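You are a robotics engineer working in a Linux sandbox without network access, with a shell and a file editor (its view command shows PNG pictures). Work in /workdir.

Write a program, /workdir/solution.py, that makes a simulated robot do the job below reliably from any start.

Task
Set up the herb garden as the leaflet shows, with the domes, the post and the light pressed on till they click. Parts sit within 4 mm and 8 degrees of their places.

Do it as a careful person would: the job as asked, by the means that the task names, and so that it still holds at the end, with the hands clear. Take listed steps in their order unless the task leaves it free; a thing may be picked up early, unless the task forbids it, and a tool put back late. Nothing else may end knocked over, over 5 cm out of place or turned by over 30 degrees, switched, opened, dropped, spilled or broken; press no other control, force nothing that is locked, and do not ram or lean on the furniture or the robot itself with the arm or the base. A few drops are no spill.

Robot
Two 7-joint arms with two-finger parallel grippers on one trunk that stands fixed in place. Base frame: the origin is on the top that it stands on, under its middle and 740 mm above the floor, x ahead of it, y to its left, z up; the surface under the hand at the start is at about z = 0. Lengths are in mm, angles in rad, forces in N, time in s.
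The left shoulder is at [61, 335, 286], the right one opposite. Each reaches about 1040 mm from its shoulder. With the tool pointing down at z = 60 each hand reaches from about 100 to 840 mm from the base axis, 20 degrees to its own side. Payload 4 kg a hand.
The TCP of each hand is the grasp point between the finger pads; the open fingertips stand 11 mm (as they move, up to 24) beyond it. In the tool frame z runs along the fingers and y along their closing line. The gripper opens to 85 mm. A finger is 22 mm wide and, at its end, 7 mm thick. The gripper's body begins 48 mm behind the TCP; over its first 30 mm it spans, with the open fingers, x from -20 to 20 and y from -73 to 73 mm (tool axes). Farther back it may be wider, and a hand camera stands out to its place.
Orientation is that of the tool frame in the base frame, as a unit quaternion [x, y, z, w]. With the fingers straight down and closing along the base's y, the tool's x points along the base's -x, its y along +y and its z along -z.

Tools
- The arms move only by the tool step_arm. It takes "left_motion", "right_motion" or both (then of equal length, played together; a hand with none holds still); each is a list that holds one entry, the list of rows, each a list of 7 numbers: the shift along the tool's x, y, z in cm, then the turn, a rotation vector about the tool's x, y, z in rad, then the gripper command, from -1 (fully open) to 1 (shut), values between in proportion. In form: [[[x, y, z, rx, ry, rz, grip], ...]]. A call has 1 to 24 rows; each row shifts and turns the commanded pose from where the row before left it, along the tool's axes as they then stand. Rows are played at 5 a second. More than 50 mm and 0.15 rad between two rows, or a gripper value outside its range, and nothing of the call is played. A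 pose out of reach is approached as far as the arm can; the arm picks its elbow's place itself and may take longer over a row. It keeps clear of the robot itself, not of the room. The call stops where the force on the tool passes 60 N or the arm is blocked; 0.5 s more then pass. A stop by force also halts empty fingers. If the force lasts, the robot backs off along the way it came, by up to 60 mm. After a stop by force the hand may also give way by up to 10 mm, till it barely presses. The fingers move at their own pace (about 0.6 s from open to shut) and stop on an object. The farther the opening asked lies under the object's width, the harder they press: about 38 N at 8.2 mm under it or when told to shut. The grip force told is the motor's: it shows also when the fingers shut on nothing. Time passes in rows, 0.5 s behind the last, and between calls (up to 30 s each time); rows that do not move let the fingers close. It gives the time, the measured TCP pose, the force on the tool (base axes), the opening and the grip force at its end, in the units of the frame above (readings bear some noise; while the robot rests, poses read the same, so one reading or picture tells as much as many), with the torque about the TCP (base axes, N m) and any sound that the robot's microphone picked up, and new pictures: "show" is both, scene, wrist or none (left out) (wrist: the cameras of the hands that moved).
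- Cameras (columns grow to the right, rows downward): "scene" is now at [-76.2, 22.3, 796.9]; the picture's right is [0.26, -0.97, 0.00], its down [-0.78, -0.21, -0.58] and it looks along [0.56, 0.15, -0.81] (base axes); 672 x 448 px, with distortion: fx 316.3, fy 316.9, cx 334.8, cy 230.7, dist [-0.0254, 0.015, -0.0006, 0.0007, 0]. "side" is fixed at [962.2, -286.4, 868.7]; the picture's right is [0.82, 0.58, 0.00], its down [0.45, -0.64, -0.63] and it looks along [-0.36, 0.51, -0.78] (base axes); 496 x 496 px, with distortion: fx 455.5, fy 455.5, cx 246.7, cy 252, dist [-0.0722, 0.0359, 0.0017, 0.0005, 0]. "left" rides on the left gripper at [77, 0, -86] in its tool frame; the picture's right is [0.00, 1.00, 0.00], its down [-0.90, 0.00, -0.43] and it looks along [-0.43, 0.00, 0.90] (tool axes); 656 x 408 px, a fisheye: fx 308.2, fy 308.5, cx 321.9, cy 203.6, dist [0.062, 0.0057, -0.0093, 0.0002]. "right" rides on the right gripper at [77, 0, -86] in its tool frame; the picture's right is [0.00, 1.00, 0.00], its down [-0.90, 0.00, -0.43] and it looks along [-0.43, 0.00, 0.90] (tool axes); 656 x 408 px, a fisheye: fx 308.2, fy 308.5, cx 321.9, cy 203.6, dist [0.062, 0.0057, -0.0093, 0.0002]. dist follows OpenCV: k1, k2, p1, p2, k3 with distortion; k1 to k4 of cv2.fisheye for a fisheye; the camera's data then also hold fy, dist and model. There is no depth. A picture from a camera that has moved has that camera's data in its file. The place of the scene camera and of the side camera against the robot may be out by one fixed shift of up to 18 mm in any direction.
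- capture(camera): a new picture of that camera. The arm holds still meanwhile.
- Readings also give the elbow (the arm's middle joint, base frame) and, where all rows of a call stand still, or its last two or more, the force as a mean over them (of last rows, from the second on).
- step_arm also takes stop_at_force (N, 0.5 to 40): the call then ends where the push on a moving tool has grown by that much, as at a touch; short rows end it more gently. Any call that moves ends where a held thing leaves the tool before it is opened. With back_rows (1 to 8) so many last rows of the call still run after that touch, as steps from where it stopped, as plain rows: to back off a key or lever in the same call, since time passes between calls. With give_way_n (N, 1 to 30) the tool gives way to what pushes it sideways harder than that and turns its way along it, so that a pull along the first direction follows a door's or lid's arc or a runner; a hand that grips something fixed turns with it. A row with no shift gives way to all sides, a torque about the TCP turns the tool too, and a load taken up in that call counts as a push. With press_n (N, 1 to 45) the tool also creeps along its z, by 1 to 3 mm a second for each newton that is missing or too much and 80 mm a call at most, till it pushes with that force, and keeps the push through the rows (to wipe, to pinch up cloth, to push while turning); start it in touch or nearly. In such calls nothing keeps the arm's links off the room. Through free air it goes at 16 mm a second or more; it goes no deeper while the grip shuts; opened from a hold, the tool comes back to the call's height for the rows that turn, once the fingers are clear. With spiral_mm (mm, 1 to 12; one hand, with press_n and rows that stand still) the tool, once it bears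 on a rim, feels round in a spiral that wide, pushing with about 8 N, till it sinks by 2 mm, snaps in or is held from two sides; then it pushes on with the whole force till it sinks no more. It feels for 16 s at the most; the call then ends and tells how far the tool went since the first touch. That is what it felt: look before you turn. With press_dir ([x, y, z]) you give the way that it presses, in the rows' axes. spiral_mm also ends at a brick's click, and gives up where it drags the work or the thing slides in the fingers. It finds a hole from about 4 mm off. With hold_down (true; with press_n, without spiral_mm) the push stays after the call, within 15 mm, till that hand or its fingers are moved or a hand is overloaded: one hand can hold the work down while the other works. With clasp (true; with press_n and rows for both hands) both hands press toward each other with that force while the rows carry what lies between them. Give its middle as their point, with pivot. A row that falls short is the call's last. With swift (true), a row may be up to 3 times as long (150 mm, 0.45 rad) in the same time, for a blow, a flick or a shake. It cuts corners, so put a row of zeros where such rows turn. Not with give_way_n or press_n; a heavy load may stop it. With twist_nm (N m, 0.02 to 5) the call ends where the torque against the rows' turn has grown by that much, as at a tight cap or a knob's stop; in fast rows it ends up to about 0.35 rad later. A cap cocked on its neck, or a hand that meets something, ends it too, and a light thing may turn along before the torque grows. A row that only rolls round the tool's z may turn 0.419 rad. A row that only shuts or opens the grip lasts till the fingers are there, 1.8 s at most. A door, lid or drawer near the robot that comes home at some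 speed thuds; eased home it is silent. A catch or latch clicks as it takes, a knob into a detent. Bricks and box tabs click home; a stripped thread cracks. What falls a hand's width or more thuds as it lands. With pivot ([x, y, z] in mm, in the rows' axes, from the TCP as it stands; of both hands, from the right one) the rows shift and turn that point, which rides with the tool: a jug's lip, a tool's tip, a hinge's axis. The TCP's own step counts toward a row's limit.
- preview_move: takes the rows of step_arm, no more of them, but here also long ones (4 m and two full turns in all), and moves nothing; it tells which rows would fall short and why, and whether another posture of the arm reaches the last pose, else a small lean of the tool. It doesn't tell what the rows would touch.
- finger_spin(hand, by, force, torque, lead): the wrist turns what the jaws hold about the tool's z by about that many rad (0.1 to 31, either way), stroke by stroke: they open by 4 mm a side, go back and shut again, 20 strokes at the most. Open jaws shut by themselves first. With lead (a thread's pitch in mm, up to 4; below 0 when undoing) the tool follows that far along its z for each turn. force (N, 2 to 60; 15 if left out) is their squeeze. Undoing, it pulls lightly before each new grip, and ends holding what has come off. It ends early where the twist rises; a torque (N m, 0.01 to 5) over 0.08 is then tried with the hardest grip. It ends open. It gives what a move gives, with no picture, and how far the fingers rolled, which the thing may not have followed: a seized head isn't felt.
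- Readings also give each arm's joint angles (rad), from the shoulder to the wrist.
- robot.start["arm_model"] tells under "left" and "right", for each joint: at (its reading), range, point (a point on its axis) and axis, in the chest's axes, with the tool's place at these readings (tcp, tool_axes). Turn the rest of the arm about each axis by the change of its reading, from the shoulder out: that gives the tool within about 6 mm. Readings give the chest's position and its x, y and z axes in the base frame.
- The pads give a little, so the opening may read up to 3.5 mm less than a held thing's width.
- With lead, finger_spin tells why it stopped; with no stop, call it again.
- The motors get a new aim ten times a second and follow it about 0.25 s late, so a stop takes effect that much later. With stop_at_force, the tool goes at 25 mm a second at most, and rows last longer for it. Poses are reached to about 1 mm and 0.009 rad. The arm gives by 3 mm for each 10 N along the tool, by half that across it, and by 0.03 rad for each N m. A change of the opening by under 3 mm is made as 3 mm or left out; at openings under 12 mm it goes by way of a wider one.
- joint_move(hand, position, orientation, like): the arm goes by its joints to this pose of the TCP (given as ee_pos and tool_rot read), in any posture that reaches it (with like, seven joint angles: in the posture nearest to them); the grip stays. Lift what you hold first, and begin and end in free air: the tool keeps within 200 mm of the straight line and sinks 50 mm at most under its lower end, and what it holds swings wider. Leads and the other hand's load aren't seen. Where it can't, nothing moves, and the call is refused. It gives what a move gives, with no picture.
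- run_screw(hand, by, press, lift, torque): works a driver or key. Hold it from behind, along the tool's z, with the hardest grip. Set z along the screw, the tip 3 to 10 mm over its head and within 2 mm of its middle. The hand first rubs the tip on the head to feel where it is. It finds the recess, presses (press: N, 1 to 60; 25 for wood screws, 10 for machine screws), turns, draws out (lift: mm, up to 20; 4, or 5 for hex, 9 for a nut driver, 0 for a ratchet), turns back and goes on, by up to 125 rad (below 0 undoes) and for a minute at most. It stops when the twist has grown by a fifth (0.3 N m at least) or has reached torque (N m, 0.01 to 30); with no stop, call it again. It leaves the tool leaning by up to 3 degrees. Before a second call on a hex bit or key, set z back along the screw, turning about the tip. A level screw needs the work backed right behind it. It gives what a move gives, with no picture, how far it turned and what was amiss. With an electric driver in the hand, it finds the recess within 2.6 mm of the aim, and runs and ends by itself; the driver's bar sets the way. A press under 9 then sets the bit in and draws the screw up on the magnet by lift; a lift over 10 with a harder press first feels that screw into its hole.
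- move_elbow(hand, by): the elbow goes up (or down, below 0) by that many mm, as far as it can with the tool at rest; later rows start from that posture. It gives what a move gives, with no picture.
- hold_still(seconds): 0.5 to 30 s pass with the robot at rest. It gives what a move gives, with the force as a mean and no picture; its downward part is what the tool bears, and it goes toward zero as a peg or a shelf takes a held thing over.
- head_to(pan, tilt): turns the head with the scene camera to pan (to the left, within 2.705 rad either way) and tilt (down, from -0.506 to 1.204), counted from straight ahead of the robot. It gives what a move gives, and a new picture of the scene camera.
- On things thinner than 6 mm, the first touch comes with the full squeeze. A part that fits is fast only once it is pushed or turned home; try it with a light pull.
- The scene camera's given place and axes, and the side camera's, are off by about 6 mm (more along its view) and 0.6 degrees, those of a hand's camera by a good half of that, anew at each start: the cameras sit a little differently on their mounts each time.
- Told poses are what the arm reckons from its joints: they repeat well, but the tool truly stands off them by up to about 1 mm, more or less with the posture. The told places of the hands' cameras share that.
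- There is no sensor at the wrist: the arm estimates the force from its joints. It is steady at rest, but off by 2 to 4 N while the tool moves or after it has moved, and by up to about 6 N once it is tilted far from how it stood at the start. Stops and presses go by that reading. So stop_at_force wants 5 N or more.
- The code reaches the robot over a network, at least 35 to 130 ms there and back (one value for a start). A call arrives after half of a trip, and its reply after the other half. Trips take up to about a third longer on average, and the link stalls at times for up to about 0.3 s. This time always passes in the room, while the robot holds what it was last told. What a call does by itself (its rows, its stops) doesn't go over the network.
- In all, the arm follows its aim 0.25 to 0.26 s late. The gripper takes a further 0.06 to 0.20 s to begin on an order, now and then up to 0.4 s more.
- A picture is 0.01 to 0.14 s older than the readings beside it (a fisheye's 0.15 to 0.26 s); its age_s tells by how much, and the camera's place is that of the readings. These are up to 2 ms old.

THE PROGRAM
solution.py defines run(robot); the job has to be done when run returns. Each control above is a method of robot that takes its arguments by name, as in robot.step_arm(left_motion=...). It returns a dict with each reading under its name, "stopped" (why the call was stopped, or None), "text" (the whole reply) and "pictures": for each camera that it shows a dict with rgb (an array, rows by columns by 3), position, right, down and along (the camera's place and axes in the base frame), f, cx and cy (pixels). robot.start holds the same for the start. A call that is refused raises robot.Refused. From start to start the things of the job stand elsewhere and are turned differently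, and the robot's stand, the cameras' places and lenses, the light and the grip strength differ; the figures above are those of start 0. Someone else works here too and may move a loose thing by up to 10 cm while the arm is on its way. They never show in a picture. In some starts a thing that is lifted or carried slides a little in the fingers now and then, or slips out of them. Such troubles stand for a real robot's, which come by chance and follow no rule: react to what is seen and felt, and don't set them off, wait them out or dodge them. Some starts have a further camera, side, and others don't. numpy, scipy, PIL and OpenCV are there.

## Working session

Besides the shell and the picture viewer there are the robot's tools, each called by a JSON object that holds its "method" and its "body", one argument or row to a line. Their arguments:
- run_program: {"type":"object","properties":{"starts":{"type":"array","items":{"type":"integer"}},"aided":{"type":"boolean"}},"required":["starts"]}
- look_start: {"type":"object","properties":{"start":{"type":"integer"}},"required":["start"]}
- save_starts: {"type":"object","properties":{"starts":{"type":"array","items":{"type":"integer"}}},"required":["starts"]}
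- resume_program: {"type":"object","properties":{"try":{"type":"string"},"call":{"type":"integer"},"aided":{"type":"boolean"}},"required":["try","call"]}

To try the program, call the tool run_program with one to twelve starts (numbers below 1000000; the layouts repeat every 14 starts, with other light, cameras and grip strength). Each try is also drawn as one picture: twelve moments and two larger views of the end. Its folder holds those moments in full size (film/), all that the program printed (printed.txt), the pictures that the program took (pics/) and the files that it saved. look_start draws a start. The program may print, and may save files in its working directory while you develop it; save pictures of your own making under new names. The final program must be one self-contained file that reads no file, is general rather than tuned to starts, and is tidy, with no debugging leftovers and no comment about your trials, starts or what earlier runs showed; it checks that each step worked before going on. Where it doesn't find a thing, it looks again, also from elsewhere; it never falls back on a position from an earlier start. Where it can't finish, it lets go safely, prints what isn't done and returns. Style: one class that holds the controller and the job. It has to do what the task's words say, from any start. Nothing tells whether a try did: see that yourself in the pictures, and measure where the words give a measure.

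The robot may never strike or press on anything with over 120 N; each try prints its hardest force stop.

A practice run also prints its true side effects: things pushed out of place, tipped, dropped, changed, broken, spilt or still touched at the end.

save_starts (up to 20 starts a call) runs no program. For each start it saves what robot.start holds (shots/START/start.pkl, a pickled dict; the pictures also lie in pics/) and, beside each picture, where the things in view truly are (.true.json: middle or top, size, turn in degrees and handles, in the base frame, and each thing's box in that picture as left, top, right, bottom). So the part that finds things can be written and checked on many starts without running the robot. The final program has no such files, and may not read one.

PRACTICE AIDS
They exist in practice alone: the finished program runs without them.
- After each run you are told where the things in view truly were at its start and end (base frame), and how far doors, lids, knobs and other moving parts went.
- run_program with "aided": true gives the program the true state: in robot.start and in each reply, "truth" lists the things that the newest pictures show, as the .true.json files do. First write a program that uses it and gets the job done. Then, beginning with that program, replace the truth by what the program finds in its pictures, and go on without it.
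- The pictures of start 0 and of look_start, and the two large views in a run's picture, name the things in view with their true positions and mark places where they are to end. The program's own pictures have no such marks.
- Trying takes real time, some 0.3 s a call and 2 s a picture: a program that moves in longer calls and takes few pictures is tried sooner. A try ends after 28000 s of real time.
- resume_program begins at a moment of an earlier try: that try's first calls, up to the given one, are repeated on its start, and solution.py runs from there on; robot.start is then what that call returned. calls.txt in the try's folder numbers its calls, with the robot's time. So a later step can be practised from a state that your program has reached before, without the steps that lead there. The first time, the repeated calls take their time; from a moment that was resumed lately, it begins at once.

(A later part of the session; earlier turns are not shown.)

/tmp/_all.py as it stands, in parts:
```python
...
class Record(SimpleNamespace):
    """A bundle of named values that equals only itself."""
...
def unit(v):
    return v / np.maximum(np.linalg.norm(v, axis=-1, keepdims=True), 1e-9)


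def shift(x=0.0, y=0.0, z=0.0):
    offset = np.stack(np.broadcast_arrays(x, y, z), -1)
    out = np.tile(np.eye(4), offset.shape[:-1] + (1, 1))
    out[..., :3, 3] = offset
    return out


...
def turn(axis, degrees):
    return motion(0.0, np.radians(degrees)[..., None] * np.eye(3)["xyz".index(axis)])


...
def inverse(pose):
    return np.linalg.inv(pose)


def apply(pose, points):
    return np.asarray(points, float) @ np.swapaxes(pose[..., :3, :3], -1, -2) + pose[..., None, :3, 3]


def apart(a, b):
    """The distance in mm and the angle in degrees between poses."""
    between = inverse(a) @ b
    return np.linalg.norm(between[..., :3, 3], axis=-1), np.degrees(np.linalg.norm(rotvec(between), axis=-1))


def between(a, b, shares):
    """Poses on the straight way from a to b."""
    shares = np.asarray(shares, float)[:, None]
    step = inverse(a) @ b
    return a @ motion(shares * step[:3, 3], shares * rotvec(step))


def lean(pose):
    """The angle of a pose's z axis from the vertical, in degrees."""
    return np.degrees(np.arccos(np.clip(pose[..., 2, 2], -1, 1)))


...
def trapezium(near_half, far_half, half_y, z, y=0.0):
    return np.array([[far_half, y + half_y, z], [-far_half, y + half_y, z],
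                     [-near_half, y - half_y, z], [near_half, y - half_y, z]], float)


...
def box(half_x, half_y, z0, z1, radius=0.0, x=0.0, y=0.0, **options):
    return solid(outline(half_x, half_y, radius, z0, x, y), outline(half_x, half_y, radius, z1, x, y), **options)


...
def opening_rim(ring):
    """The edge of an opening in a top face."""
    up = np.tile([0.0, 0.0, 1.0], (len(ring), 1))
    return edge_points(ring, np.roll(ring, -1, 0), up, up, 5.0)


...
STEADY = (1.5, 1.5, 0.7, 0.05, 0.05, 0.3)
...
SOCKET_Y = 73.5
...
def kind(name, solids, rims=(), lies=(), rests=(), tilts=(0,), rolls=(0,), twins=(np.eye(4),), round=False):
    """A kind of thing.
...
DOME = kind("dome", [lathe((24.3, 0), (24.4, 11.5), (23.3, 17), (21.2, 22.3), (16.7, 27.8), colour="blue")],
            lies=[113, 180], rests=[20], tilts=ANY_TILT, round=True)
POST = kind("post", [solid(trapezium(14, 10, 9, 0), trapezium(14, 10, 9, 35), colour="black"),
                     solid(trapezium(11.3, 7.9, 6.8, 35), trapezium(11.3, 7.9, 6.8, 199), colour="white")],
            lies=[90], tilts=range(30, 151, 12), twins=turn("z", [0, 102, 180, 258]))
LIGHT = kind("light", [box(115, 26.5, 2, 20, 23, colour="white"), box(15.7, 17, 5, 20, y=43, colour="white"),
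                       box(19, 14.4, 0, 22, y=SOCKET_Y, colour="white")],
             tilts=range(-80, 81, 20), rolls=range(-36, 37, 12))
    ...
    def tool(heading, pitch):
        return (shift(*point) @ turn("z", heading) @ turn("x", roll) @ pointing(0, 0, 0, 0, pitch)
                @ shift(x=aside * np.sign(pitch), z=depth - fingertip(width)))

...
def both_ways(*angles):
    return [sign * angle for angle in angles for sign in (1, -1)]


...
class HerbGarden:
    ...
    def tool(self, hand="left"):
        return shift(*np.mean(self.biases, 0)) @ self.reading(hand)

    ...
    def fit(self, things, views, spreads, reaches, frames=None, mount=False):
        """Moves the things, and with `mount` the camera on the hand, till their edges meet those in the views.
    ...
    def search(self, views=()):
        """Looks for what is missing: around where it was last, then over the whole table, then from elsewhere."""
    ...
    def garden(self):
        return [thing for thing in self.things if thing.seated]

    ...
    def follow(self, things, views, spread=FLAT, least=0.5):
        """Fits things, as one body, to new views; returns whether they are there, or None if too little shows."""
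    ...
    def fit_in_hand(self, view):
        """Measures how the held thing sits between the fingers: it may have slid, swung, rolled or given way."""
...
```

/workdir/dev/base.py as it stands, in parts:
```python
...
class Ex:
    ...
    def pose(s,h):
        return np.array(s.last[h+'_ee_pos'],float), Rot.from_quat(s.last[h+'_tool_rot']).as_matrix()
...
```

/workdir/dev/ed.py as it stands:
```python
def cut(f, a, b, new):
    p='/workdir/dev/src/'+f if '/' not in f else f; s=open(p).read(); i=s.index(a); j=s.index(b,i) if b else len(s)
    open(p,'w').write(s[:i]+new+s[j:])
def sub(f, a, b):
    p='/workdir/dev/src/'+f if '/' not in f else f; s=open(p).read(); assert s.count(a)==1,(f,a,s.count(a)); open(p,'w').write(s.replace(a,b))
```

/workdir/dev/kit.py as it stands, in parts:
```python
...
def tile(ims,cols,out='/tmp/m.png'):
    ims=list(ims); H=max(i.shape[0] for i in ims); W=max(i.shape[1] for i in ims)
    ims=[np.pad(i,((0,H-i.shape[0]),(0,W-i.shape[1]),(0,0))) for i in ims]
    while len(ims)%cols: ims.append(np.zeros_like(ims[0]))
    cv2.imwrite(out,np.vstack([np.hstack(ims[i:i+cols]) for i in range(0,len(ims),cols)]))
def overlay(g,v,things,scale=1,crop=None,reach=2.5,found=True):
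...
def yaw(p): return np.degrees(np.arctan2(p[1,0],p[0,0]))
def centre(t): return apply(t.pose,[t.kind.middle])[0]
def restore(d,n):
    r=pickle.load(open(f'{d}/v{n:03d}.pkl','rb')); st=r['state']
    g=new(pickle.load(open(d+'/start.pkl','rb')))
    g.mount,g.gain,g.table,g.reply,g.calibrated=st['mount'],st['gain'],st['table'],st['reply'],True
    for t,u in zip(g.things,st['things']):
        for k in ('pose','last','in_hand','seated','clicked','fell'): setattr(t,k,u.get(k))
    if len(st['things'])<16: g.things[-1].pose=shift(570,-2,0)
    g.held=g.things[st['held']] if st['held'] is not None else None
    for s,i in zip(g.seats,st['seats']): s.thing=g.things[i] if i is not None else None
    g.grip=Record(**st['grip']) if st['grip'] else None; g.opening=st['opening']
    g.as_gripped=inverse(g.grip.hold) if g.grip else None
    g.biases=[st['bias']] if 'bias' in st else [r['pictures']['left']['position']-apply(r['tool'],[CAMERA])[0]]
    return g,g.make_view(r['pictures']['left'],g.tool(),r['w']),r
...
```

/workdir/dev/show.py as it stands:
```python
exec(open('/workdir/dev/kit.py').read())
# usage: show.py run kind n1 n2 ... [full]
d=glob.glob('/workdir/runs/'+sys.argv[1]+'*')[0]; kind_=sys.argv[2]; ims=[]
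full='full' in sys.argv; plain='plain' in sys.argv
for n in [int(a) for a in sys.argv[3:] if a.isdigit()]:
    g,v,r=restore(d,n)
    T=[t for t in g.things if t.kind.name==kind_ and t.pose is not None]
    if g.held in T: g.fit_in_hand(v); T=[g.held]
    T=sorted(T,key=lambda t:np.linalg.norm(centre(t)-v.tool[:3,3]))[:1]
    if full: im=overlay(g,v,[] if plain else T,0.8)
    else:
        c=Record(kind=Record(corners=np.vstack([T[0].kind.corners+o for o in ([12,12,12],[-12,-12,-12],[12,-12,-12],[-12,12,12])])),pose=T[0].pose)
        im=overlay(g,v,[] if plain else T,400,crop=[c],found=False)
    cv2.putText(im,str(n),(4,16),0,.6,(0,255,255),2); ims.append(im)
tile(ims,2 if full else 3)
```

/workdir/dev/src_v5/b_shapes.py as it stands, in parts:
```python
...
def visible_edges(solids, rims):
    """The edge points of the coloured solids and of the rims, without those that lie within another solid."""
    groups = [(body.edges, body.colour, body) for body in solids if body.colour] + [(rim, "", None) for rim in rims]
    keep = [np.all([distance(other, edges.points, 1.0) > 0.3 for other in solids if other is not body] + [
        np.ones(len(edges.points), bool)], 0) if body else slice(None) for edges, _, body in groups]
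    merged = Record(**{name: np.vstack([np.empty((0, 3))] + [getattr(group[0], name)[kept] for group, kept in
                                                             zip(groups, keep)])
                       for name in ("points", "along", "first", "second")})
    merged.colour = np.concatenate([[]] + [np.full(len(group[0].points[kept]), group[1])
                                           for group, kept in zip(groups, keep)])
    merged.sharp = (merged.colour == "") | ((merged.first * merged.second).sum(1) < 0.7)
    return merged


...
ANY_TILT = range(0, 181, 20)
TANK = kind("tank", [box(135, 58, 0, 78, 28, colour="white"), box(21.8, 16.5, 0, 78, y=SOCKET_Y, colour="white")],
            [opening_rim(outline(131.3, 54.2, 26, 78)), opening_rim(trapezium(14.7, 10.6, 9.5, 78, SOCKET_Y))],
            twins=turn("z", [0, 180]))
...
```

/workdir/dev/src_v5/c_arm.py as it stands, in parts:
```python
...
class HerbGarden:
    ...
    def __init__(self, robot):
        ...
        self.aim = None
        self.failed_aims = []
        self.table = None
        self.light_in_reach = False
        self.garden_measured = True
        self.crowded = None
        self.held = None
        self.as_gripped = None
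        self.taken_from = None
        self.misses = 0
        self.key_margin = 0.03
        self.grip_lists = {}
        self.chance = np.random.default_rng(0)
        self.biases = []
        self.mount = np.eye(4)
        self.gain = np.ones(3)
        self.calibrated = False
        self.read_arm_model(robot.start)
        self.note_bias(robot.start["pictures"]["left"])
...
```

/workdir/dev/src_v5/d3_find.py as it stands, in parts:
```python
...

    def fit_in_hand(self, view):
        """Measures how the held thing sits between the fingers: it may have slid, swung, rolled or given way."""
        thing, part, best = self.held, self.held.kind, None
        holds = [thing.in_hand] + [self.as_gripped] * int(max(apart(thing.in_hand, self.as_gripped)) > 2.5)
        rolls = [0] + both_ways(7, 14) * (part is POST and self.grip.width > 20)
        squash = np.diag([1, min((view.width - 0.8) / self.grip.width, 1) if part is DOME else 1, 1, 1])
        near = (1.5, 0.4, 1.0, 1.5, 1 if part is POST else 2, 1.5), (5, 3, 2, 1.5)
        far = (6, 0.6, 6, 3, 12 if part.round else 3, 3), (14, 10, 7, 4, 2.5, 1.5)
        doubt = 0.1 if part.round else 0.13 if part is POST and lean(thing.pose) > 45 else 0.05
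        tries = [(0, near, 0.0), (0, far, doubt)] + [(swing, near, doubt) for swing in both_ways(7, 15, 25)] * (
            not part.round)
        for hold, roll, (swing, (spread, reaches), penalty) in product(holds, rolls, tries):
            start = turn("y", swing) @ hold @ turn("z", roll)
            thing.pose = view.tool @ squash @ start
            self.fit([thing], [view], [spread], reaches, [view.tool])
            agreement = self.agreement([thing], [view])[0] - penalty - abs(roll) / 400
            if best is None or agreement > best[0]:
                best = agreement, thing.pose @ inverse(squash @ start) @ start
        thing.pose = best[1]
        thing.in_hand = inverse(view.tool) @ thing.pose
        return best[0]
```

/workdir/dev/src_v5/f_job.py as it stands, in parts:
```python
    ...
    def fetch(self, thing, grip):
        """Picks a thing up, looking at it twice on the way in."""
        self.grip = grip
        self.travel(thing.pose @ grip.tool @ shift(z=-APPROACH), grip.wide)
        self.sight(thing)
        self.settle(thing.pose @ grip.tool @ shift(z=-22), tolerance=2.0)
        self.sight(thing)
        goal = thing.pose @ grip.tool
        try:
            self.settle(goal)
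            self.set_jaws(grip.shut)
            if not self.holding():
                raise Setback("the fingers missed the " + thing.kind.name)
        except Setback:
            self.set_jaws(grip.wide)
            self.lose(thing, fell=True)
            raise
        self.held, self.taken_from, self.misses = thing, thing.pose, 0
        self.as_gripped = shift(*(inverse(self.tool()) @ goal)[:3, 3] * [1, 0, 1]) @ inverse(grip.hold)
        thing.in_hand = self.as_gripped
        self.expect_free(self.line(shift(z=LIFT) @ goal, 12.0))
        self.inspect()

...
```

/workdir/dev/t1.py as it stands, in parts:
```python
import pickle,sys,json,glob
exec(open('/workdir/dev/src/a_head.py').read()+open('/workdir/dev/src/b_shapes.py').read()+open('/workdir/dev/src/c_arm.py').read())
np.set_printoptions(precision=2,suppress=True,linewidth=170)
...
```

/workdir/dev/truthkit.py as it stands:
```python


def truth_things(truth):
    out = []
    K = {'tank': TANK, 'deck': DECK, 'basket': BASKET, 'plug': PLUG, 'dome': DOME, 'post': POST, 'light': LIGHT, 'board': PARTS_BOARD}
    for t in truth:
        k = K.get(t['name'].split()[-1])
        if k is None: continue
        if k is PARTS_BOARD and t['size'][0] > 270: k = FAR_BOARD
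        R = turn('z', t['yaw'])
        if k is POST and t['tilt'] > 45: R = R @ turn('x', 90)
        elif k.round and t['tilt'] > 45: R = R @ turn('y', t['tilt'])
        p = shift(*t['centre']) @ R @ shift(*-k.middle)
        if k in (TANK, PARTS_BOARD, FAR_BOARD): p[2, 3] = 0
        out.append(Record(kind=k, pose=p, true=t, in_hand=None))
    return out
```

View /tmp/m.png

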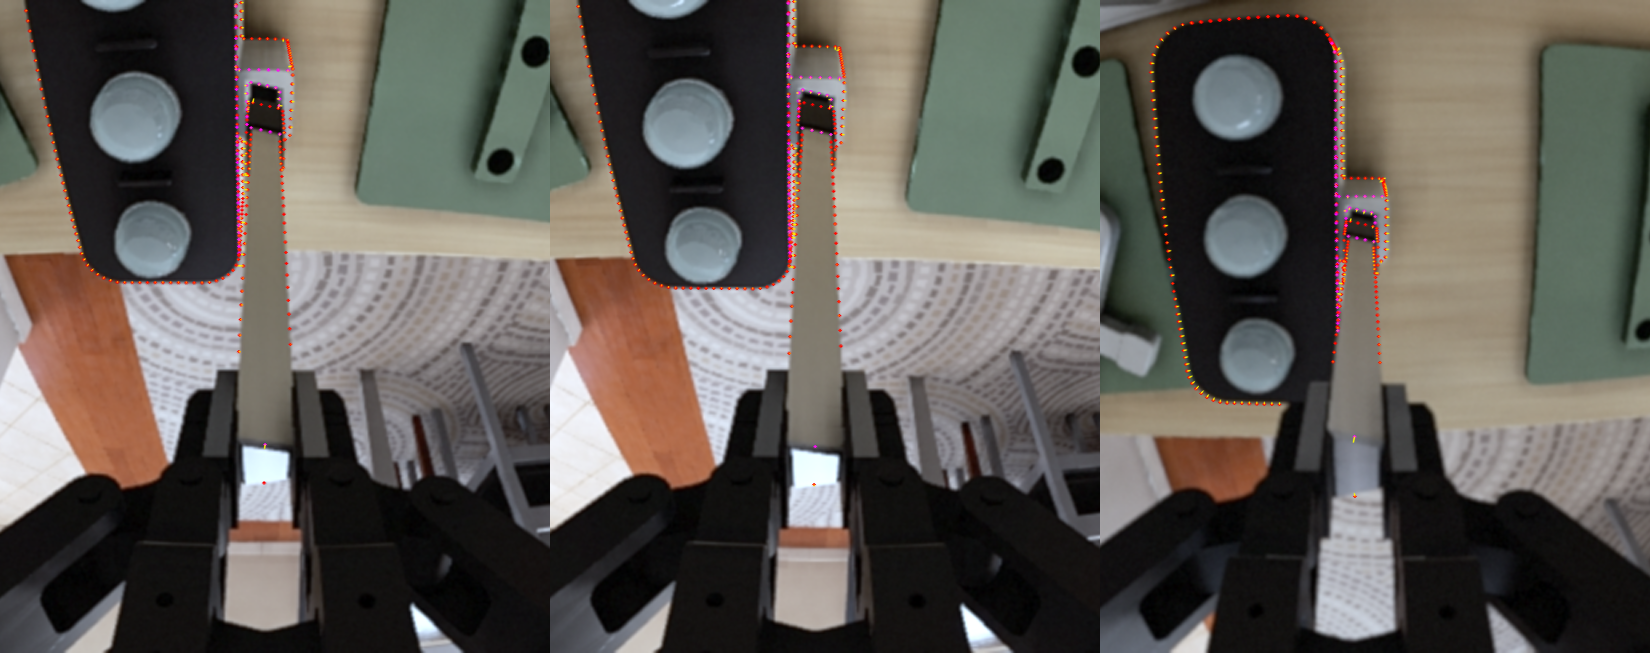

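```bash
cd /workdir && cat dev/src/b2_lens.py | sed -n 1,70p; cat > dev/t27.py <<'E'
exec(open('/workdir/dev/kit.py').read())
import re
E_=[]
for d in sorted(glob.glob('runs/02[6789]_*')+glob.glob('runs/03*')):
    L=open(d+'/log.txt').read().splitlines() if os.path.exists(d+'/log.txt') else []
    for i,l in enumerate(L):
        if 'INSERT post' in l and i+1<len(L) and 'in hand' in L[i+1]:
            n=int(re.search(r'v(\d+)',L[i+1])[1])
            g,v,r=restore(d,n)
            if not r['truth']: continue
            g.held.in_hand=g.as_gripped if 'fresh' in sys.argv else g.held.in_hand
            a=g.fit_in_hand(v); g.follow(g.garden(),[v],STEADY,0.35)
            T={u['name']:u for u in r['truth']}
            if 'herb garden tank' not in T: continue
            e=(centre(g.held)-T['lamp post']['centre'])-(centre(g.tank)-T['herb garden tank']['centre'])
            hx=unit(v.tool[:3,0]*[1,1,0]); hy=unit(v.tool[:3,1]*[1,1,0]); E_.append([e@hx,e@hy,e[2]])
            print(d[5:],n,'%.2f'%a,np.array(E_[-1]),'tilt %.1f true %d'%(lean(g.held.pose),T['lamp post']['tilt']))
E_=np.array(E_); print(np.median(E_,0),np.median(np.abs(E_),0),np.sqrt((E_**2).mean(0)))
E
python dev/t27.py
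```

```text
# ---------------------------------------------------------------- pictures

def to_pixels(lens, local):
    """The fisheye's pixels for points in the camera's frame."""
    off_axis = np.hypot(local[..., 0], local[..., 1])
    angle = np.minimum(np.arctan2(off_axis, local[..., 2]), 1.5)
    scale = angle * np.polyval(lens.curve, angle * angle) / np.maximum(off_axis, 1e-9)
    return lens.centre + lens.focal * scale[..., None] * local[..., :2]


def to_rays(lens, pixels):
    flat = (pixels - lens.centre) / lens.focal
    angle = bent = np.linalg.norm(flat, axis=-1, keepdims=True)
    for _ in range(6):
        angle = bent / np.polyval(lens.curve, angle * angle)
    return np.concatenate([unit(flat) * np.sin(angle), np.cos(angle)], -1)


def project(view, points):
    return to_pixels(view.lens, (points - view.camera[:3, 3]) @ view.camera[:3, :3])


def sample(image, pixels):
    """An image's values between its pixels; zero outside it."""
    flat = pixels.reshape(-1, 2).astype(np.float32)
    padded = np.zeros((len(flat) // 1024 + 1, 1024, 2), np.float32)
    padded.reshape(-1, 2)[:len(flat)] = flat
    values = cv2.remap(image, padded, None, cv2.INTER_LINEAR)
    return values.reshape(-1, *image.shape[2:])[:len(flat)].reshape(pixels.shape[:-1] + image.shape[2:])


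def shadow(view, solids, pose, grow=0):
    """The pixels that solids cover."""
    mask = np.zeros(view.image.shape[:2], np.uint8)
    for body in solids:
        points = apply(pose, np.vstack([body.corners, body.edges.points]))
        ahead = unit(points - view.camera[:3, 3]) @ view.camera[:3, 2] > 0.2
        if ahead.sum() > 2:
            cv2.fillConvexPoly(mask, cv2.convexHull(np.round(project(view, points[ahead])).astype(np.int32)), 1)
    return cv2.dilate(mask, np.ones((2 * grow + 1,) * 2, np.uint8)) if grow else mask


def blocked(eye, points, solids, pose):
    """Whether solids stand between the eye and the points."""
    back = inverse(pose)
    eye, points = apply(back, [eye])[0], apply(back, points)
    way = points - eye
    length = np.linalg.norm(way, axis=1)
    out = np.zeros(len(points), bool)
    for body in solids:
        middle = (body.low + body.high) / 2 - eye
        near = np.flatnonzero(np.linalg.norm(np.cross(way, middle), axis=1) / length
                              < np.linalg.norm(body.high - body.low) / 2)
        slope = way[near] @ body.normals.T
        with np.errstate(divide="ignore", invalid="ignore"):
            crossing = (body.offsets - 0.3 - body.normals @ eye) / slope
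        enter = np.where(slope <= 0, crossing, 0).max(1, initial=0)
        leave = np.where(slope > 0, crossing, 1).min(1, initial=1)
        out[near] |= (enter < leave) & (enter < 1 - 0.5 / length[near])
    return out


def ground(view, pixels, height):
    """Where the rays of pixels meet a level plane."""
    rays = to_rays(view.lens, pixels) @ view.camera[:3, :3].T
    return view.camera[:3, 3] + rays * ((height - view.camera[2, 3]) / np.minimum(rays[..., 2], -0.02))[..., None]
026_start43 91 0.75 [-1.12  1.73  2.08] tilt 0.5 true 0
027_start42 103 0.73 [ 0.1   0.55 -1.08] tilt 0.8 true 1
027_start43 81 0.90 [ 0.15 -0.76 -0.38] tilt 0.2 true 0
027_start46 89 0.71 [ 0.52 -1.08  1.68] tilt 0.3 true 0
027_start50 92 0.77 [ 0.55  0.93 -0.38] tilt 0.4 true 0
028_start51 85 0.80 [-1.28 -0.46 -0.55] tilt 0.3 true 0
028_start53 95 0.73 [ 0.21 -1.96 -0.02] tilt 0.1 true 0
028_start54 94 0.82 [-0.42  0.24 -0.77] tilt 0.5 true 0
028_start56 86 0.82 [-0.29  0.53 -0.15] tilt 0.4 true 0
028_start58 88 0.87 [-0.17  1.02  0.24] tilt 0.2 true 0
028_start61 88 0.80 [-3.89  1.36 -9.99] tilt 0.1 true 1
028_start61 92 0.75 [-0.59  0.8  -6.47] tilt 0.1 true 1
028_start62 90 0.79 [ 1.32  0.27 -0.62] tilt 0.4 true 0
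029_start52 112 0.66 [0.31 0.04 2.91] tilt 0.4 true 1
029_start55 105 0.74 [-0.23 -0.73 -0.25] tilt 0.4 true 0
029_start57 95 0.81 [-0.23 -0.6  -0.64] tilt 0.3 true 0
029_start59 100 0.77 [-0.3   0.22  0.31] tilt 0.3 true 0
030_start60 96 0.76 [ 1.18 -0.9  -0.7 ] tilt 0.3 true 0
030_start64 88 0.80 [-0.29 -0.85 -0.62] tilt 0.2 true 0
030_start65 86 0.85 [-0.78 -1.43  0.43] tilt 0.3 true 0
030_start66 88 0.77 [-2.32  0.22 -0.04] tilt 0.4 true 0
030_start66 92 0.77 [-3.42  0.37 -0.51] tilt 0.5 true 1
030_start66 102 0.79 [ 0.49  0.65 -0.65] tilt 0.1 true 0
030_start67 90 0.74 [-3.79  1.56 -0.77] tilt 0.6 true 0
030_start67 94 0.76 [-2.05  1.68 -1.46] tilt 0.4 true 0
[-0.29  0.24 -0.51] [0.52 0.76 0.62] [1.54 0.99 2.57]
```

```bash
cd /workdir && cat > /tmp/e.py <<'E'
exec(open('/workdir/dev/ed.py').read())
sub('b_shapes.py','''    merged.sharp = (merged.colour == "") | ((merged.first * merged.second).sum(1) < 0.7)''','''    merged.sharp = (merged.colour == "") | (merged.colour != "black") & ((merged.first * merged.second).sum(1) < 0.7)''')
sub('b_shapes.py','''colour="white")],
            lies=[90]''','''colour="white")],
            [opening_rim(trapezium(11.3, 7.9, 6.8, 35))], lies=[90]''')
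E
python /tmp/e.py; python dev/t27.py; cat dev/t24.py
```

```text
026_start43 91 0.78 [0.42 1.43 2.  ] tilt 0.1 true 0
027_start42 103 0.78 [ 0.05  0.84 -0.86] tilt 0.7 true 1
027_start43 81 0.89 [-0.   -0.55 -0.3 ] tilt 0.3 true 0
027_start46 89 0.70 [ 0.45 -0.1   1.87] tilt 0.4 true 0
027_start50 92 0.77 [ 0.46  1.33 -0.47] tilt 0.4 true 0
028_start51 85 0.81 [-0.82  1.   -0.86] tilt 0.4 true 0
028_start53 95 0.73 [-0.01 -1.13 -0.14] tilt 0.1 true 0
028_start54 94 0.83 [-0.48  0.6  -0.88] tilt 0.4 true 0
028_start56 86 0.82 [-0.43  0.7  -0.2 ] tilt 0.4 true 0
028_start58 88 0.86 [-0.32  1.54  0.22] tilt 0.3 true 0
028_start61 88 0.81 [-3.88 -0.13 -9.8 ] tilt 0.2 true 1
028_start61 92 0.76 [-0.8  -0.32 -6.34] tilt 0.2 true 1
028_start62 90 0.80 [ 1.3   1.07 -0.71] tilt 0.4 true 0
029_start52 112 0.69 [ 1.72 -0.08  2.61] tilt 0.5 true 1
029_start55 105 0.73 [-0.3  -0.6  -0.27] tilt 0.4 true 0
029_start57 95 0.80 [-0.25 -0.1  -0.7 ] tilt 0.3 true 0
029_start59 100 0.77 [-0.41  0.77  0.29] tilt 0.3 true 0
030_start60 96 0.75 [ 1.23 -0.29 -1.09] tilt 0.3 true 0
030_start64 88 0.81 [-0.37 -0.13 -0.91] tilt 0.2 true 0
030_start65 86 0.85 [-0.98 -1.07  0.22] tilt 0.2 true 0
030_start66 88 0.79 [-0.86 -0.   -0.37] tilt 0.4 true 0
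030_start66 92 0.75 [-3.95  0.1  -0.47] tilt 0.2 true 1
030_start66 102 0.79 [ 0.35  1.29 -0.49] tilt 0.1 true 0
030_start67 90 0.77 [-2.62 -0.05 -0.92] tilt 0.2 true 0
030_start67 94 0.77 [-1.93  0.19 -1.51] tilt 0.3 true 0
[-0.32 -0.   -0.47] [0.46 0.6  0.71] [1.44 0.79 2.53]
import re,glob,sys,numpy as np
from collections import Counter
C=Counter()
for f in sorted(sum([glob.glob('runs/%s_start*/log.txt'%a) for a in sys.argv[1:]],[])):
    for l in open(f):
        m=re.search(r'in hand v(\d+) agree (\S+) w (\S+) \[(.*?)\] \[(.*?)\] (\w+) at .*tilt (\S+) yaw (\S+) \| err \[(.*?)\] true tilt (\d+)',l)
        if not m: continue
        d,r,e=(np.array(m[i].split(),float) for i in (4,5,9)); dt=float(m[7])-int(m[10]); C[m[6]]+=1
        if np.linalg.norm(d[[0,2]])>3 or abs(r[1])>3.5 or np.linalg.norm(e)>4.5 or abs(dt)>3.5:
            print(f[5:16],m[1],m[6],m[2],'w',m[3],'d',d,'ry',r[1],'err',e,'dtilt %.0f'%dt, 'BAD' if np.linalg.norm(e)>4.5 or abs(dt)>3.5 else '')
print(C)
```

```bash
cd /workdir && python - <<'E'
exec(open('/workdir/dev/kit.py').read())
ims=[]
for d,n in (('runs/030_start66',92),('runs/030_start67',90),('runs/030_start64',88)):
    g,v,r=restore(d,n); g.fit_in_hand(v); g.follow(g.garden(),[v],STEADY,0.35)
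    t=Record(pose=g.held.pose,kind=kind('x',[box(12,12,0,50)]))
    ims.append(overlay(g,v,[g.held],480,[t])); 
    v2=Record(**vars(v)); v2.image=255*np.clip(v.image/90,0,1)**0.8
    ims.append(overlay(g,v2,[],480,[t]))
    print(apply(g.held.in_hand,[[0,0,199],[0,0,0]]),g.held.pose[:3,3]-apply(g.tank.pose,[[0,SOCKET_Y,78]]))
tile(ims[::2]+ims[1::2],3)
E
```

```text
[[ -4.79   0.29   0.83]
 [ 61.99   0.54 188.29]] [[-0.75 -1.33 27.02]]
[[  0.2    0.18   0.32]
 [  0.71   0.51 199.32]] [[ 0.71  0.12 25.59]]
[[  0.38   0.11   0.2 ]
 [  1.28   0.71 199.19]] [[-0.21 -1.   26.59]]
```

View /tmp/m.png

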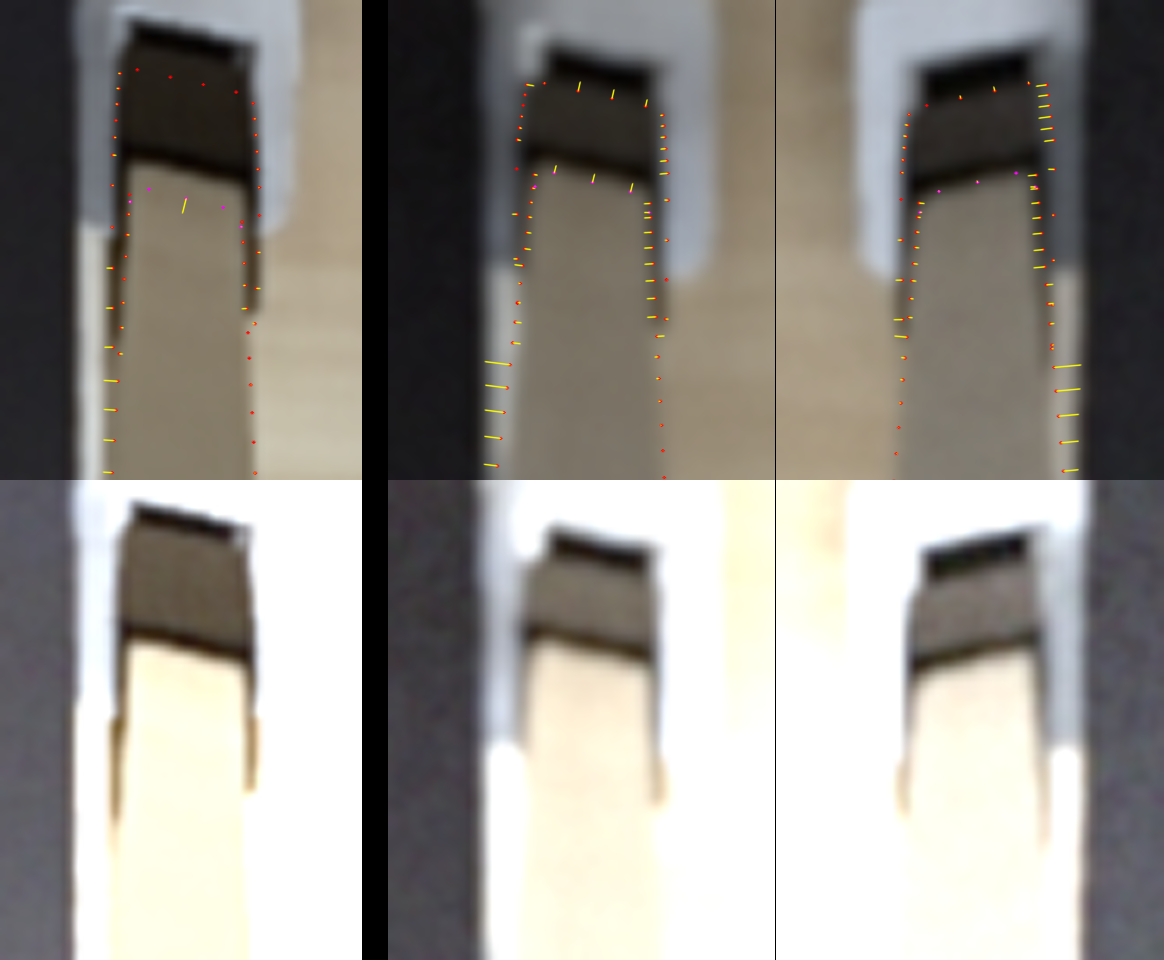

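```bash
cd /workdir && python dev/t27.py fresh | tail -16
```

```text
028_start61 88 0.79 [-0.46 -0.17 -9.65] tilt 1.8 true 1
028_start61 92 0.74 [ 1.34 -0.46 -6.  ] tilt 1.1 true 1
028_start62 90 0.78 [ 1.72  1.08 -0.31] tilt 0.4 true 0
029_start52 112 0.69 [ 1.72 -0.08  2.61] tilt 0.5 true 1
029_start55 105 0.74 [-0.23 -0.67 -0.33] tilt 0.4 true 0
029_start57 95 0.79 [-0.14 -0.1  -0.45] tilt 0.4 true 0
029_start59 100 0.77 [-0.51  0.73  0.04] tilt 0.3 true 0
030_start60 96 0.76 [ 1.49 -0.32 -1.35] tilt 0.4 true 0
030_start64 88 0.80 [-0.38 -0.13 -0.86] tilt 0.2 true 0
030_start65 86 0.85 [-1.24 -1.06 -0.16] tilt 0.2 true 0
030_start66 88 0.79 [-0.69  0.01 -0.3 ] tilt 0.4 true 0
030_start66 92 0.79 [-1.64  0.08 -0.7 ] tilt 1.0 true 1
030_start66 102 0.81 [-0.07  0.55 -0.8 ] tilt 0.5 true 0
030_start67 90 0.77 [-2.56 -0.02 -0.75] tilt 0.1 true 0
030_start67 94 0.77 [-1.84  0.22 -1.38] tilt 0.4 true 0
[-0.23  0.01 -0.58] [0.51 0.56 0.8 ] [1.05 0.76 2.5 ]
```

```bash
cd /workdir && grep -h "PRESS" runs/02[5-9]*/log.txt runs/03*/log.txt | awk '{print $3}' | sort | uniq -c; grep -h "^Setback" runs/02[6-9]*/log.txt runs/03*/log.txt | cut -c1-90 | sort | uniq -c | sort -rn; python dev/show.py 030_start63 light 39 40 full
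```

```text
      8 dome
      1 post
     12 Setback: a pose is out of reach
     10 Setback: no grip reaches the post
      9 Setback: no grip reaches the plug
      8 Setback: the post didn't stay
      8 Setback: moved: dome
      6 Setback: stopped in row 4 (left hand): the held thing left the tool; the commanded pose is
      4 Setback: the post doesn't go in
      4 Setback: no clear way for the arm
      4 Setback: moved: basket
      3 Setback: moved: plug
      2 Setback: the post is the other way round
      2 Setback: the fingers missed the light
      2 Setback: stopped in row 4 (left hand): the arm was blocked; the commanded pose is now the 
      2 Setback: no grip reaches the dome
      2 Setback: moved: tank
      1 Setback: the post slipped out
      1 Setback: the dome doesn't go in
      1 Setback: the basket slipped out
      1 Setback: the arm fell short of its pose
      1 Setback: stopped in row 5 (left hand): the held thing left the tool; the commanded pose is
      1 Setback: stopped in row 10 (left hand): the held thing left the tool; the commanded pose i
      1 Setback: moved: post, dome, plug, dome
      1 Setback: moved: post, dome
      1 Setback: moved: parts board, plug
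      1 Setback: moved: parts board
```

View /tmp/m.png

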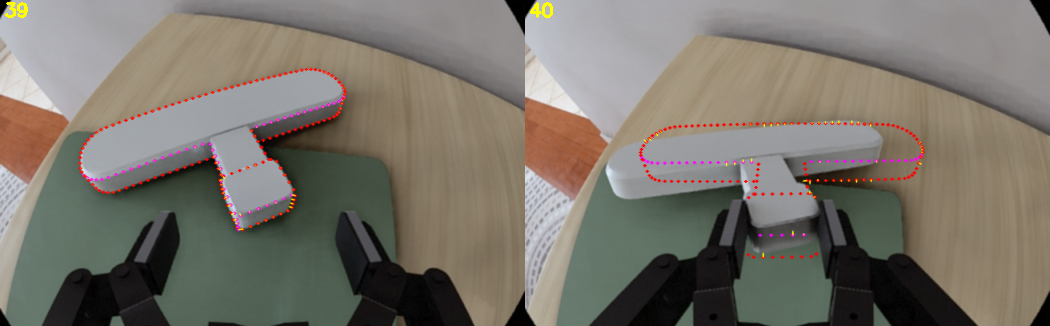

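```bash
cd /workdir && cat > /tmp/e.py <<'E'
exec(open('/workdir/dev/ed.py').read())
cut('d3_find.py','    def fit_in_hand(',None,'''    def fit_in_hand(self, view):
        """Measures how the held thing sits between the fingers: it may have slid, swung, rolled or given way.

        Returns how well the view bears that out.
        """
        thing, part, best = self.held, self.held.kind, None
        holds = [thing.in_hand] + [hold for hold in self.as_gripped if max(apart(thing.in_hand, hold)) > 2.5]
        rolls = [0] + both_ways(7, 14) * (part is POST and self.grip.width > 20)
        squash = np.diag([1, min((view.width - 0.8) / self.grip.width, 1) if part is DOME else 1, 1, 1])
        near = (1.5, 0.4, 1.0, 1.5, 1 if part is POST else 2, 1.5), (5, 3, 2, 1.5)
        far = (6, 0.6, 6, 3, 12 if part.round else 3, 3), (14, 10, 7, 4, 2.5, 1.5)
        doubt = 0.1 if part.round else 0.13 if part is POST and lean(thing.pose) > 45 else 0.05
        tries = [(0, near, 0.0), (0, far, doubt)]
        tries += [(swing, far if part is LIGHT else near, doubt) for swing in both_ways(7, 15, 25) if not part.round]
        for hold, roll, (swing, (spread, reaches), penalty) in product(holds, rolls, tries):
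            start = turn("y", swing) @ hold @ turn("z", roll)
            thing.pose = view.tool @ squash @ start
            self.fit([thing], [view], [spread], reaches, [view.tool])
            agreement = self.agreement([thing], [view])[0] - penalty - abs(roll) / 400
            if best is None or agreement > best[0]:
                best = agreement, thing.pose @ inverse(squash @ start) @ start
        thing.pose = best[1]
        thing.in_hand = inverse(view.tool) @ thing.pose
        return best[0]
''')
sub('f_job.py','''        self.held, self.taken_from, self.misses = thing, thing.pose, 0
        self.as_gripped = shift(*(inverse(self.tool()) @ goal)[:3, 3] * [1, 0, 1]) @ inverse(grip.hold)
        thing.in_hand = self.as_gripped
''','''        self.held, self.taken_at, self.misses, self.deliveries = thing, goal, 0, 0
        holds = between(grip.hold, grip.tool, [0, 0.5, 1] if apart(grip.hold, grip.tool)[1] > 1 else [0])
        self.as_gripped = shift(*(inverse(self.tool()) @ goal)[:3, 3] * [1, 0, 1]) @ inverse(holds)
        thing.in_hand = self.as_gripped[0]
''')
sub('c_arm.py','''        self.taken_from = None
        self.misses = 0
''','''        self.taken_at = None
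        self.misses = 0
        self.deliveries = 0
''')
s=open('/workdir/dev/kit.py').read().replace("g.as_gripped=inverse(g.grip.hold) if g.grip else None","g.as_gripped=inverse(between(g.grip.hold,g.grip.tool,[0,.5,1] if apart(g.grip.hold,g.grip.tool)[1]>1 else [0])) if g.grip else None"); open('/workdir/dev/kit.py','w').write(s)
s=open('/workdir/dev/t27.py').read().replace("g.as_gripped if","g.as_gripped[0] if"); open('/workdir/dev/t27.py','w').write(s)
E
python /tmp/e.py; python dev/show.py 030_start63 light 40 full; cat > dev/t28.py <<'E'
exec(open('/workdir/dev/kit.py').read())
import re
# refit in-hand views of a kind; compare with the truth
for d in sorted(sum([glob.glob('runs/%s_*'%a) for a in sys.argv[2:]],[])):
    L=open(d+'/log.txt').read().splitlines() if os.path.exists(d+'/log.txt') else []
    for l in L:
        m=re.search(r'in hand v(\d+) agree (\S+).* (\w+) at .*tilt (\S+) yaw (\S+) \| err (\[.*?\]) true tilt (\d+) yaw (\S+)',l)
        if m and m[3]==sys.argv[1]:
            g,v,r=restore(d,int(m[1])); t0=time.time(); a=g.fit_in_hand(v)
            dy=(yaw(g.held.pose)-float(m[8])+90)%180-90; dt=lean(g.held.pose)-int(m[7])
            if a<0.6 or abs(dy)>2 or abs(dt)>2 or 'all' in sys.argv: print(d[5:],m[1],'was',m[2],'now %.2f/%.0f'%(a,g.agreement([g.held],[v])[1]),'dtilt %.1f dyaw %.1f true tilt %s'%(dt,dy,m[7]),'%.1fs'%(time.time()-t0))
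E
python dev/t28.py light 027 028 029 030
```

```text
030_start65 94 was 0.70/34 now 0.73/23 dtilt 23.9 dyaw -0.7 true tilt 1 0.2s
```

View /tmp/m.png

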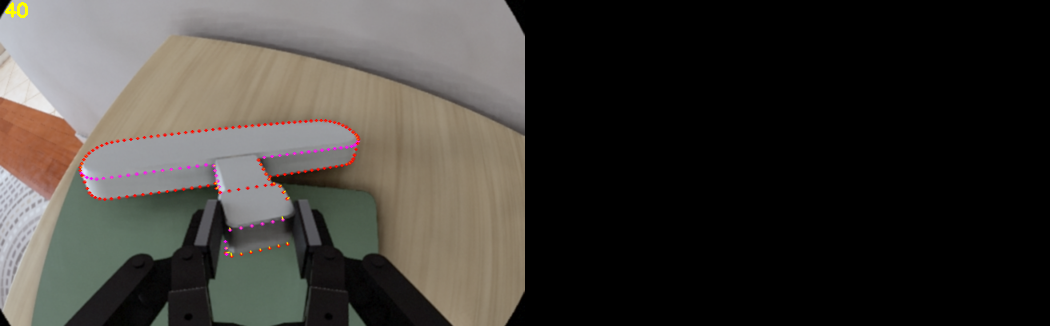

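```bash
cd /workdir && cat > /tmp/e.py <<'E'
exec(open('/workdir/dev/ed.py').read())
sub('d3_find.py','''        tries += [(swing, far if part is LIGHT else near, doubt) for swing in both_ways(7, 15, 25) if not part.round]
''','''        for swing in both_ways(7, 15, 25) * (not part.round):
            tries += [(swing, near, doubt)] + [(swing, far, 0.25)] * (part is LIGHT)
''')
E
python /tmp/e.py; python dev/t28.py light 027 028 029 030 all; python dev/show.py 030_start65 light 93 94 full
```

```text
027_start42 23 was 0.87/84 now 0.87/84 dtilt 0.1 dyaw 0.2 true tilt 5 0.3s
027_start42 24 was 0.88/86 now 0.88/86 dtilt -1.0 dyaw -0.3 true tilt 1 0.3s
027_start42 110 was 0.72/33 now 0.72/33 dtilt 0.7 dyaw 0.5 true tilt 0 0.2s
027_start42 111 was 0.71/32 now 0.71/32 dtilt 0.3 dyaw 0.5 true tilt 0 0.3s
027_start43 88 was 0.88/134 now 0.88/134 dtilt 0.6 dyaw 0.3 true tilt 0 0.3s
027_start43 98 was 0.89/133 now 0.89/133 dtilt 0.4 dyaw -0.1 true tilt 0 0.4s
027_start43 99 was 0.77/133 now 0.77/133 dtilt 0.2 dyaw -0.6 true tilt 0 0.5s
027_start46 23 was 0.83/22 now 0.83/22 dtilt -0.3 dyaw -0.2 true tilt 1 0.2s
027_start46 24 was 0.81/21 now 0.81/21 dtilt 0.2 dyaw -0.5 true tilt 0 0.2s
027_start46 96 was 0.88/68 now 0.88/68 dtilt 1.0 dyaw -0.0 true tilt 0 0.3s
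027_start46 97 was 0.64/71 now 0.64/71 dtilt -0.8 dyaw -0.1 true tilt 1 0.4s
027_start50 23 was 0.89/94 now 0.89/94 dtilt 1.0 dyaw 0.3 true tilt 0 0.3s
027_start50 24 was 0.86/94 now 0.86/94 dtilt -0.4 dyaw 0.2 true tilt 1 0.3s
027_start50 99 was 0.78/27 now 0.78/27 dtilt 0.5 dyaw -0.2 true tilt 0 0.2s
027_start50 100 was 0.81/28 now 0.81/28 dtilt -0.2 dyaw -0.5 true tilt 1 0.3s
028_start51 23 was 0.86/28 now 0.86/28 dtilt -0.1 dyaw -0.4 true tilt 1 0.2s
028_start51 92 was 0.71/33 now 0.71/33 dtilt 0.3 dyaw 0.3 true tilt 0 0.2s
028_start51 93 was 0.69/33 now 0.69/33 dtilt -0.5 dyaw 0.3 true tilt 1 0.3s
028_start53 23 was 0.87/90 now 0.87/90 dtilt 0.1 dyaw -0.0 true tilt 6 0.3s
028_start53 24 was 0.79/90 now 0.79/90 dtilt 0.4 dyaw -0.1 true tilt 0 0.3s
028_start53 102 was 0.87/87 now 0.87/87 dtilt 0.6 dyaw 0.2 true tilt 0 0.4s
028_start53 103 was 0.75/88 now 0.75/88 dtilt -0.3 dyaw 0.2 true tilt 1 0.4s
028_start54 23 was 0.89/82 now 0.89/82 dtilt 1.4 dyaw 0.5 true tilt 0 0.3s
028_start54 24 was 0.90/82 now 0.89/82 dtilt -0.7 dyaw 0.4 true tilt 1 0.3s
028_start54 101 was 0.87/100 now 0.87/100 dtilt 0.6 dyaw -0.0 true tilt 1 0.3s
028_start54 102 was 0.92/99 now 0.92/99 dtilt -0.7 dyaw 0.4 true tilt 1 0.4s
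028_start56 23 was 0.88/80 now 0.88/80 dtilt 0.4 dyaw 0.0 true tilt 6 0.3s
028_start56 24 was 0.89/80 now 0.89/80 dtilt -0.7 dyaw -0.3 true tilt 1 0.3s
028_start56 93 was 0.72/33 now 0.72/33 dtilt 0.2 dyaw -0.4 true tilt 0 0.2s
028_start56 94 was 0.75/33 now 0.75/33 dtilt -0.5 dyaw -0.9 true tilt 1 0.3s
028_start58 23 was 0.89/136 now 0.89/136 dtilt 0.9 dyaw -0.4 true tilt 0 0.4s
028_start58 24 was 0.90/136 now 0.90/136 dtilt -0.4 dyaw -0.1 true tilt 1 0.4s
028_start58 95 was 0.92/95 now 0.92/95 dtilt 0.5 dyaw -0.2 true tilt 0 0.3s
028_start58 96 was 0.70/94 now 0.70/94 dtilt -0.7 dyaw 0.2 true tilt 1 0.4s
028_start61 99 was 0.80/27 now 0.80/27 dtilt 0.2 dyaw 0.3 true tilt 0 0.2s
028_start61 100 was 0.76/27 now 0.76/27 dtilt 0.2 dyaw 0.3 true tilt 0 0.3s
028_start62 23 was 0.70/27 now 0.69/25 dtilt -5.8 dyaw -1.9 true tilt 13 0.6s
028_start62 24 was 0.74/27 now 0.73/26 dtilt -0.2 dyaw 0.0 true tilt 6 0.8s
028_start62 97 was 0.79/27 now 0.79/27 dtilt 0.4 dyaw -0.0 true tilt 0 0.2s
028_start62 98 was 0.79/27 now 0.79/27 dtilt -0.5 dyaw 0.5 true tilt 1 0.3s
029_start52 23 was 0.93/71 now 0.93/71 dtilt 0.4 dyaw 0.2 true tilt 0 0.3s
029_start52 24 was 0.92/72 now 0.92/72 dtilt -0.8 dyaw -0.2 true tilt 1 0.3s
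029_start52 119 was 0.88/99 now 0.88/99 dtilt 0.8 dyaw 0.2 true tilt 0 0.4s
029_start52 120 was 0.61/101 now 0.61/101 dtilt -0.5 dyaw -0.3 true tilt 1 0.4s
029_start55 23 was 0.83/24 now 0.83/24 dtilt 0.2 dyaw -0.2 true tilt 1 0.2s
029_start55 27 was 0.93/72 now 0.93/72 dtilt 1.2 dyaw -0.5 true tilt 0 0.3s
029_start55 28 was 0.94/73 now 0.94/73 dtilt -0.5 dyaw 0.4 true tilt 1 0.3s
029_start55 112 was 0.86/133 now 0.86/133 dtilt -0.6 dyaw -0.4 true tilt 1 0.3s
029_start55 113 was 0.71/134 now 0.71/134 dtilt 0.4 dyaw -0.4 true tilt 0 0.5s
029_start57 102 was 0.89/133 now 0.89/133 dtilt -0.6 dyaw -0.5 true tilt 1 0.3s
029_start57 103 was 0.75/133 now 0.75/133 dtilt -0.5 dyaw -0.6 true tilt 1 0.4s
029_start59 23 was 0.79/87 now 0.79/87 dtilt 1.0 dyaw 0.1 true tilt 4 0.2s
029_start59 24 was 0.88/87 now 0.88/87 dtilt 0.1 dyaw 0.2 true tilt 1 0.2s
029_start59 107 was 0.74/34 now 0.74/34 dtilt 0.4 dyaw -0.6 true tilt 0 0.2s
029_start59 108 was 0.69/33 now 0.69/33 dtilt 0.4 dyaw -0.3 true tilt 0 0.2s
029_start60 23 was 0.91/28 now 0.91/28 dtilt 0.1 dyaw 0.2 true tilt 0 0.2s
029_start60 24 was 0.92/27 now 0.92/27 dtilt 0.2 dyaw 0.2 true tilt 0 0.2s
029_start63 35 was 0.81/133 now 0.81/133 dtilt -0.9 dyaw 0.4 true tilt 6 0.3s
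029_start63 36 was 0.87/133 now 0.87/133 dtilt -0.6 dyaw 0.1 true tilt 1 0.8s
030_start60 23 was 0.91/28 now 0.91/28 dtilt 0.5 dyaw 0.1 true tilt 0 0.2s
030_start60 24 was 0.91/28 now 0.91/28 dtilt 0.3 dyaw 0.4 true tilt 0 0.2s
030_start60 103 was 0.80/114 now 0.80/114 dtilt 1.2 dyaw 0.4 true tilt 0 0.4s
030_start60 104 was 0.63/111 now 0.63/111 dtilt -0.7 dyaw -0.1 true tilt 2 0.5s
030_start63 40 was 0.16/129 now 0.58/127 dtilt -0.9 dyaw -0.7 true tilt 29 1.0s
030_start64 23 was 0.90/93 now 0.90/93 dtilt 1.1 dyaw -0.1 true tilt 0 0.3s
030_start64 24 was 0.88/93 now 0.88/93 dtilt -0.8 dyaw -0.3 true tilt 1 0.3s
030_start64 95 was 0.79/30 now 0.79/30 dtilt 0.7 dyaw 1.0 true tilt 0 0.2s
030_start64 96 was 0.74/29 now 0.74/29 dtilt -0.7 dyaw 0.6 true tilt 1 0.3s
030_start65 23 was 0.88/28 now 0.88/28 dtilt -0.4 dyaw -0.5 true tilt 1 0.2s
030_start65 24 was 0.88/29 now 0.88/29 dtilt -1.0 dyaw 0.1 true tilt 1 0.2s
030_start65 93 was 0.72/33 now 0.72/33 dtilt 0.5 dyaw -0.0 true tilt 0 0.2s
030_start65 94 was 0.70/34 now 0.70/34 dtilt -0.6 dyaw -0.6 true tilt 1 0.3s
030_start66 23 was 0.93/74 now 0.93/74 dtilt 0.8 dyaw -0.7 true tilt 0 0.3s
030_start66 24 was 0.92/75 now 0.92/75 dtilt -0.3 dyaw 0.5 true tilt 1 0.3s
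030_start66 109 was 0.92/91 now 0.92/91 dtilt 0.6 dyaw 0.4 true tilt 0 0.3s
030_start66 110 was 0.64/91 now 0.64/91 dtilt -0.7 dyaw -0.1 true tilt 1 0.3s
030_start67 23 was 0.89/89 now 0.89/89 dtilt -0.1 dyaw -0.6 true tilt 6 0.2s
030_start67 24 was 0.81/89 now 0.81/89 dtilt -0.4 dyaw 0.1 true tilt 1 0.3s
030_start67 101 was 0.87/111 now 0.87/111 dtilt 0.3 dyaw -0.1 true tilt 0 0.4s
030_start67 102 was 0.66/111 now 0.66/111 dtilt 0.8 dyaw -0.6 true tilt 0 0.4s
```

View /tmp/m.png

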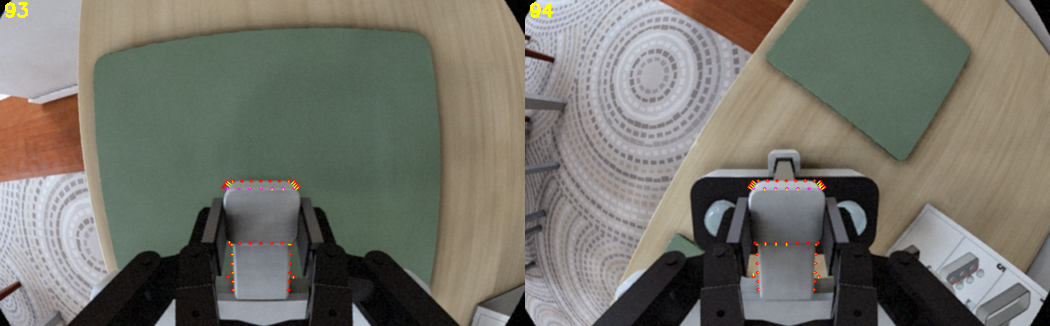

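```bash
cd /workdir && cat runs/02[7-9]*/log.txt runs/03*/log.txt | grep "in hand" | sed -E 's/.*agree ([-0-9.]+)\/([0-9]+).*\] (\w+) at.*/\3 \1 \2/' | sort -k1,1 -k2,2n | awk '{if($1!=p){printf "\n%s:",$1;n=0;p=$1} if(n++<8) printf " %s/%s",$2,$3}'
```

```text
basket: 0.43/54 0.48/48 0.51/45 0.53/46 0.54/62 0.57/55 0.58/47 0.61/47
deck: 0.76/120 0.79/119 0.79/141 0.80/141 0.81/138 0.82/123 0.83/142 0.84/119
dome: 0.57/33 0.59/36 0.61/34 0.61/34 0.61/34 0.62/32 0.62/35 0.64/35
light: 0.16/129 0.61/101 0.63/111 0.64/71 0.64/91 0.66/111 0.69/33 0.69/33
plug: 0.77/27 0.81/23 0.81/27 0.82/24 0.82/28 0.83/26 0.83/28 0.83/29
post: 0.58/69 0.62/65 0.63/12 0.63/53 0.64/50 0.64/69 0.65/54 0.66/14
```

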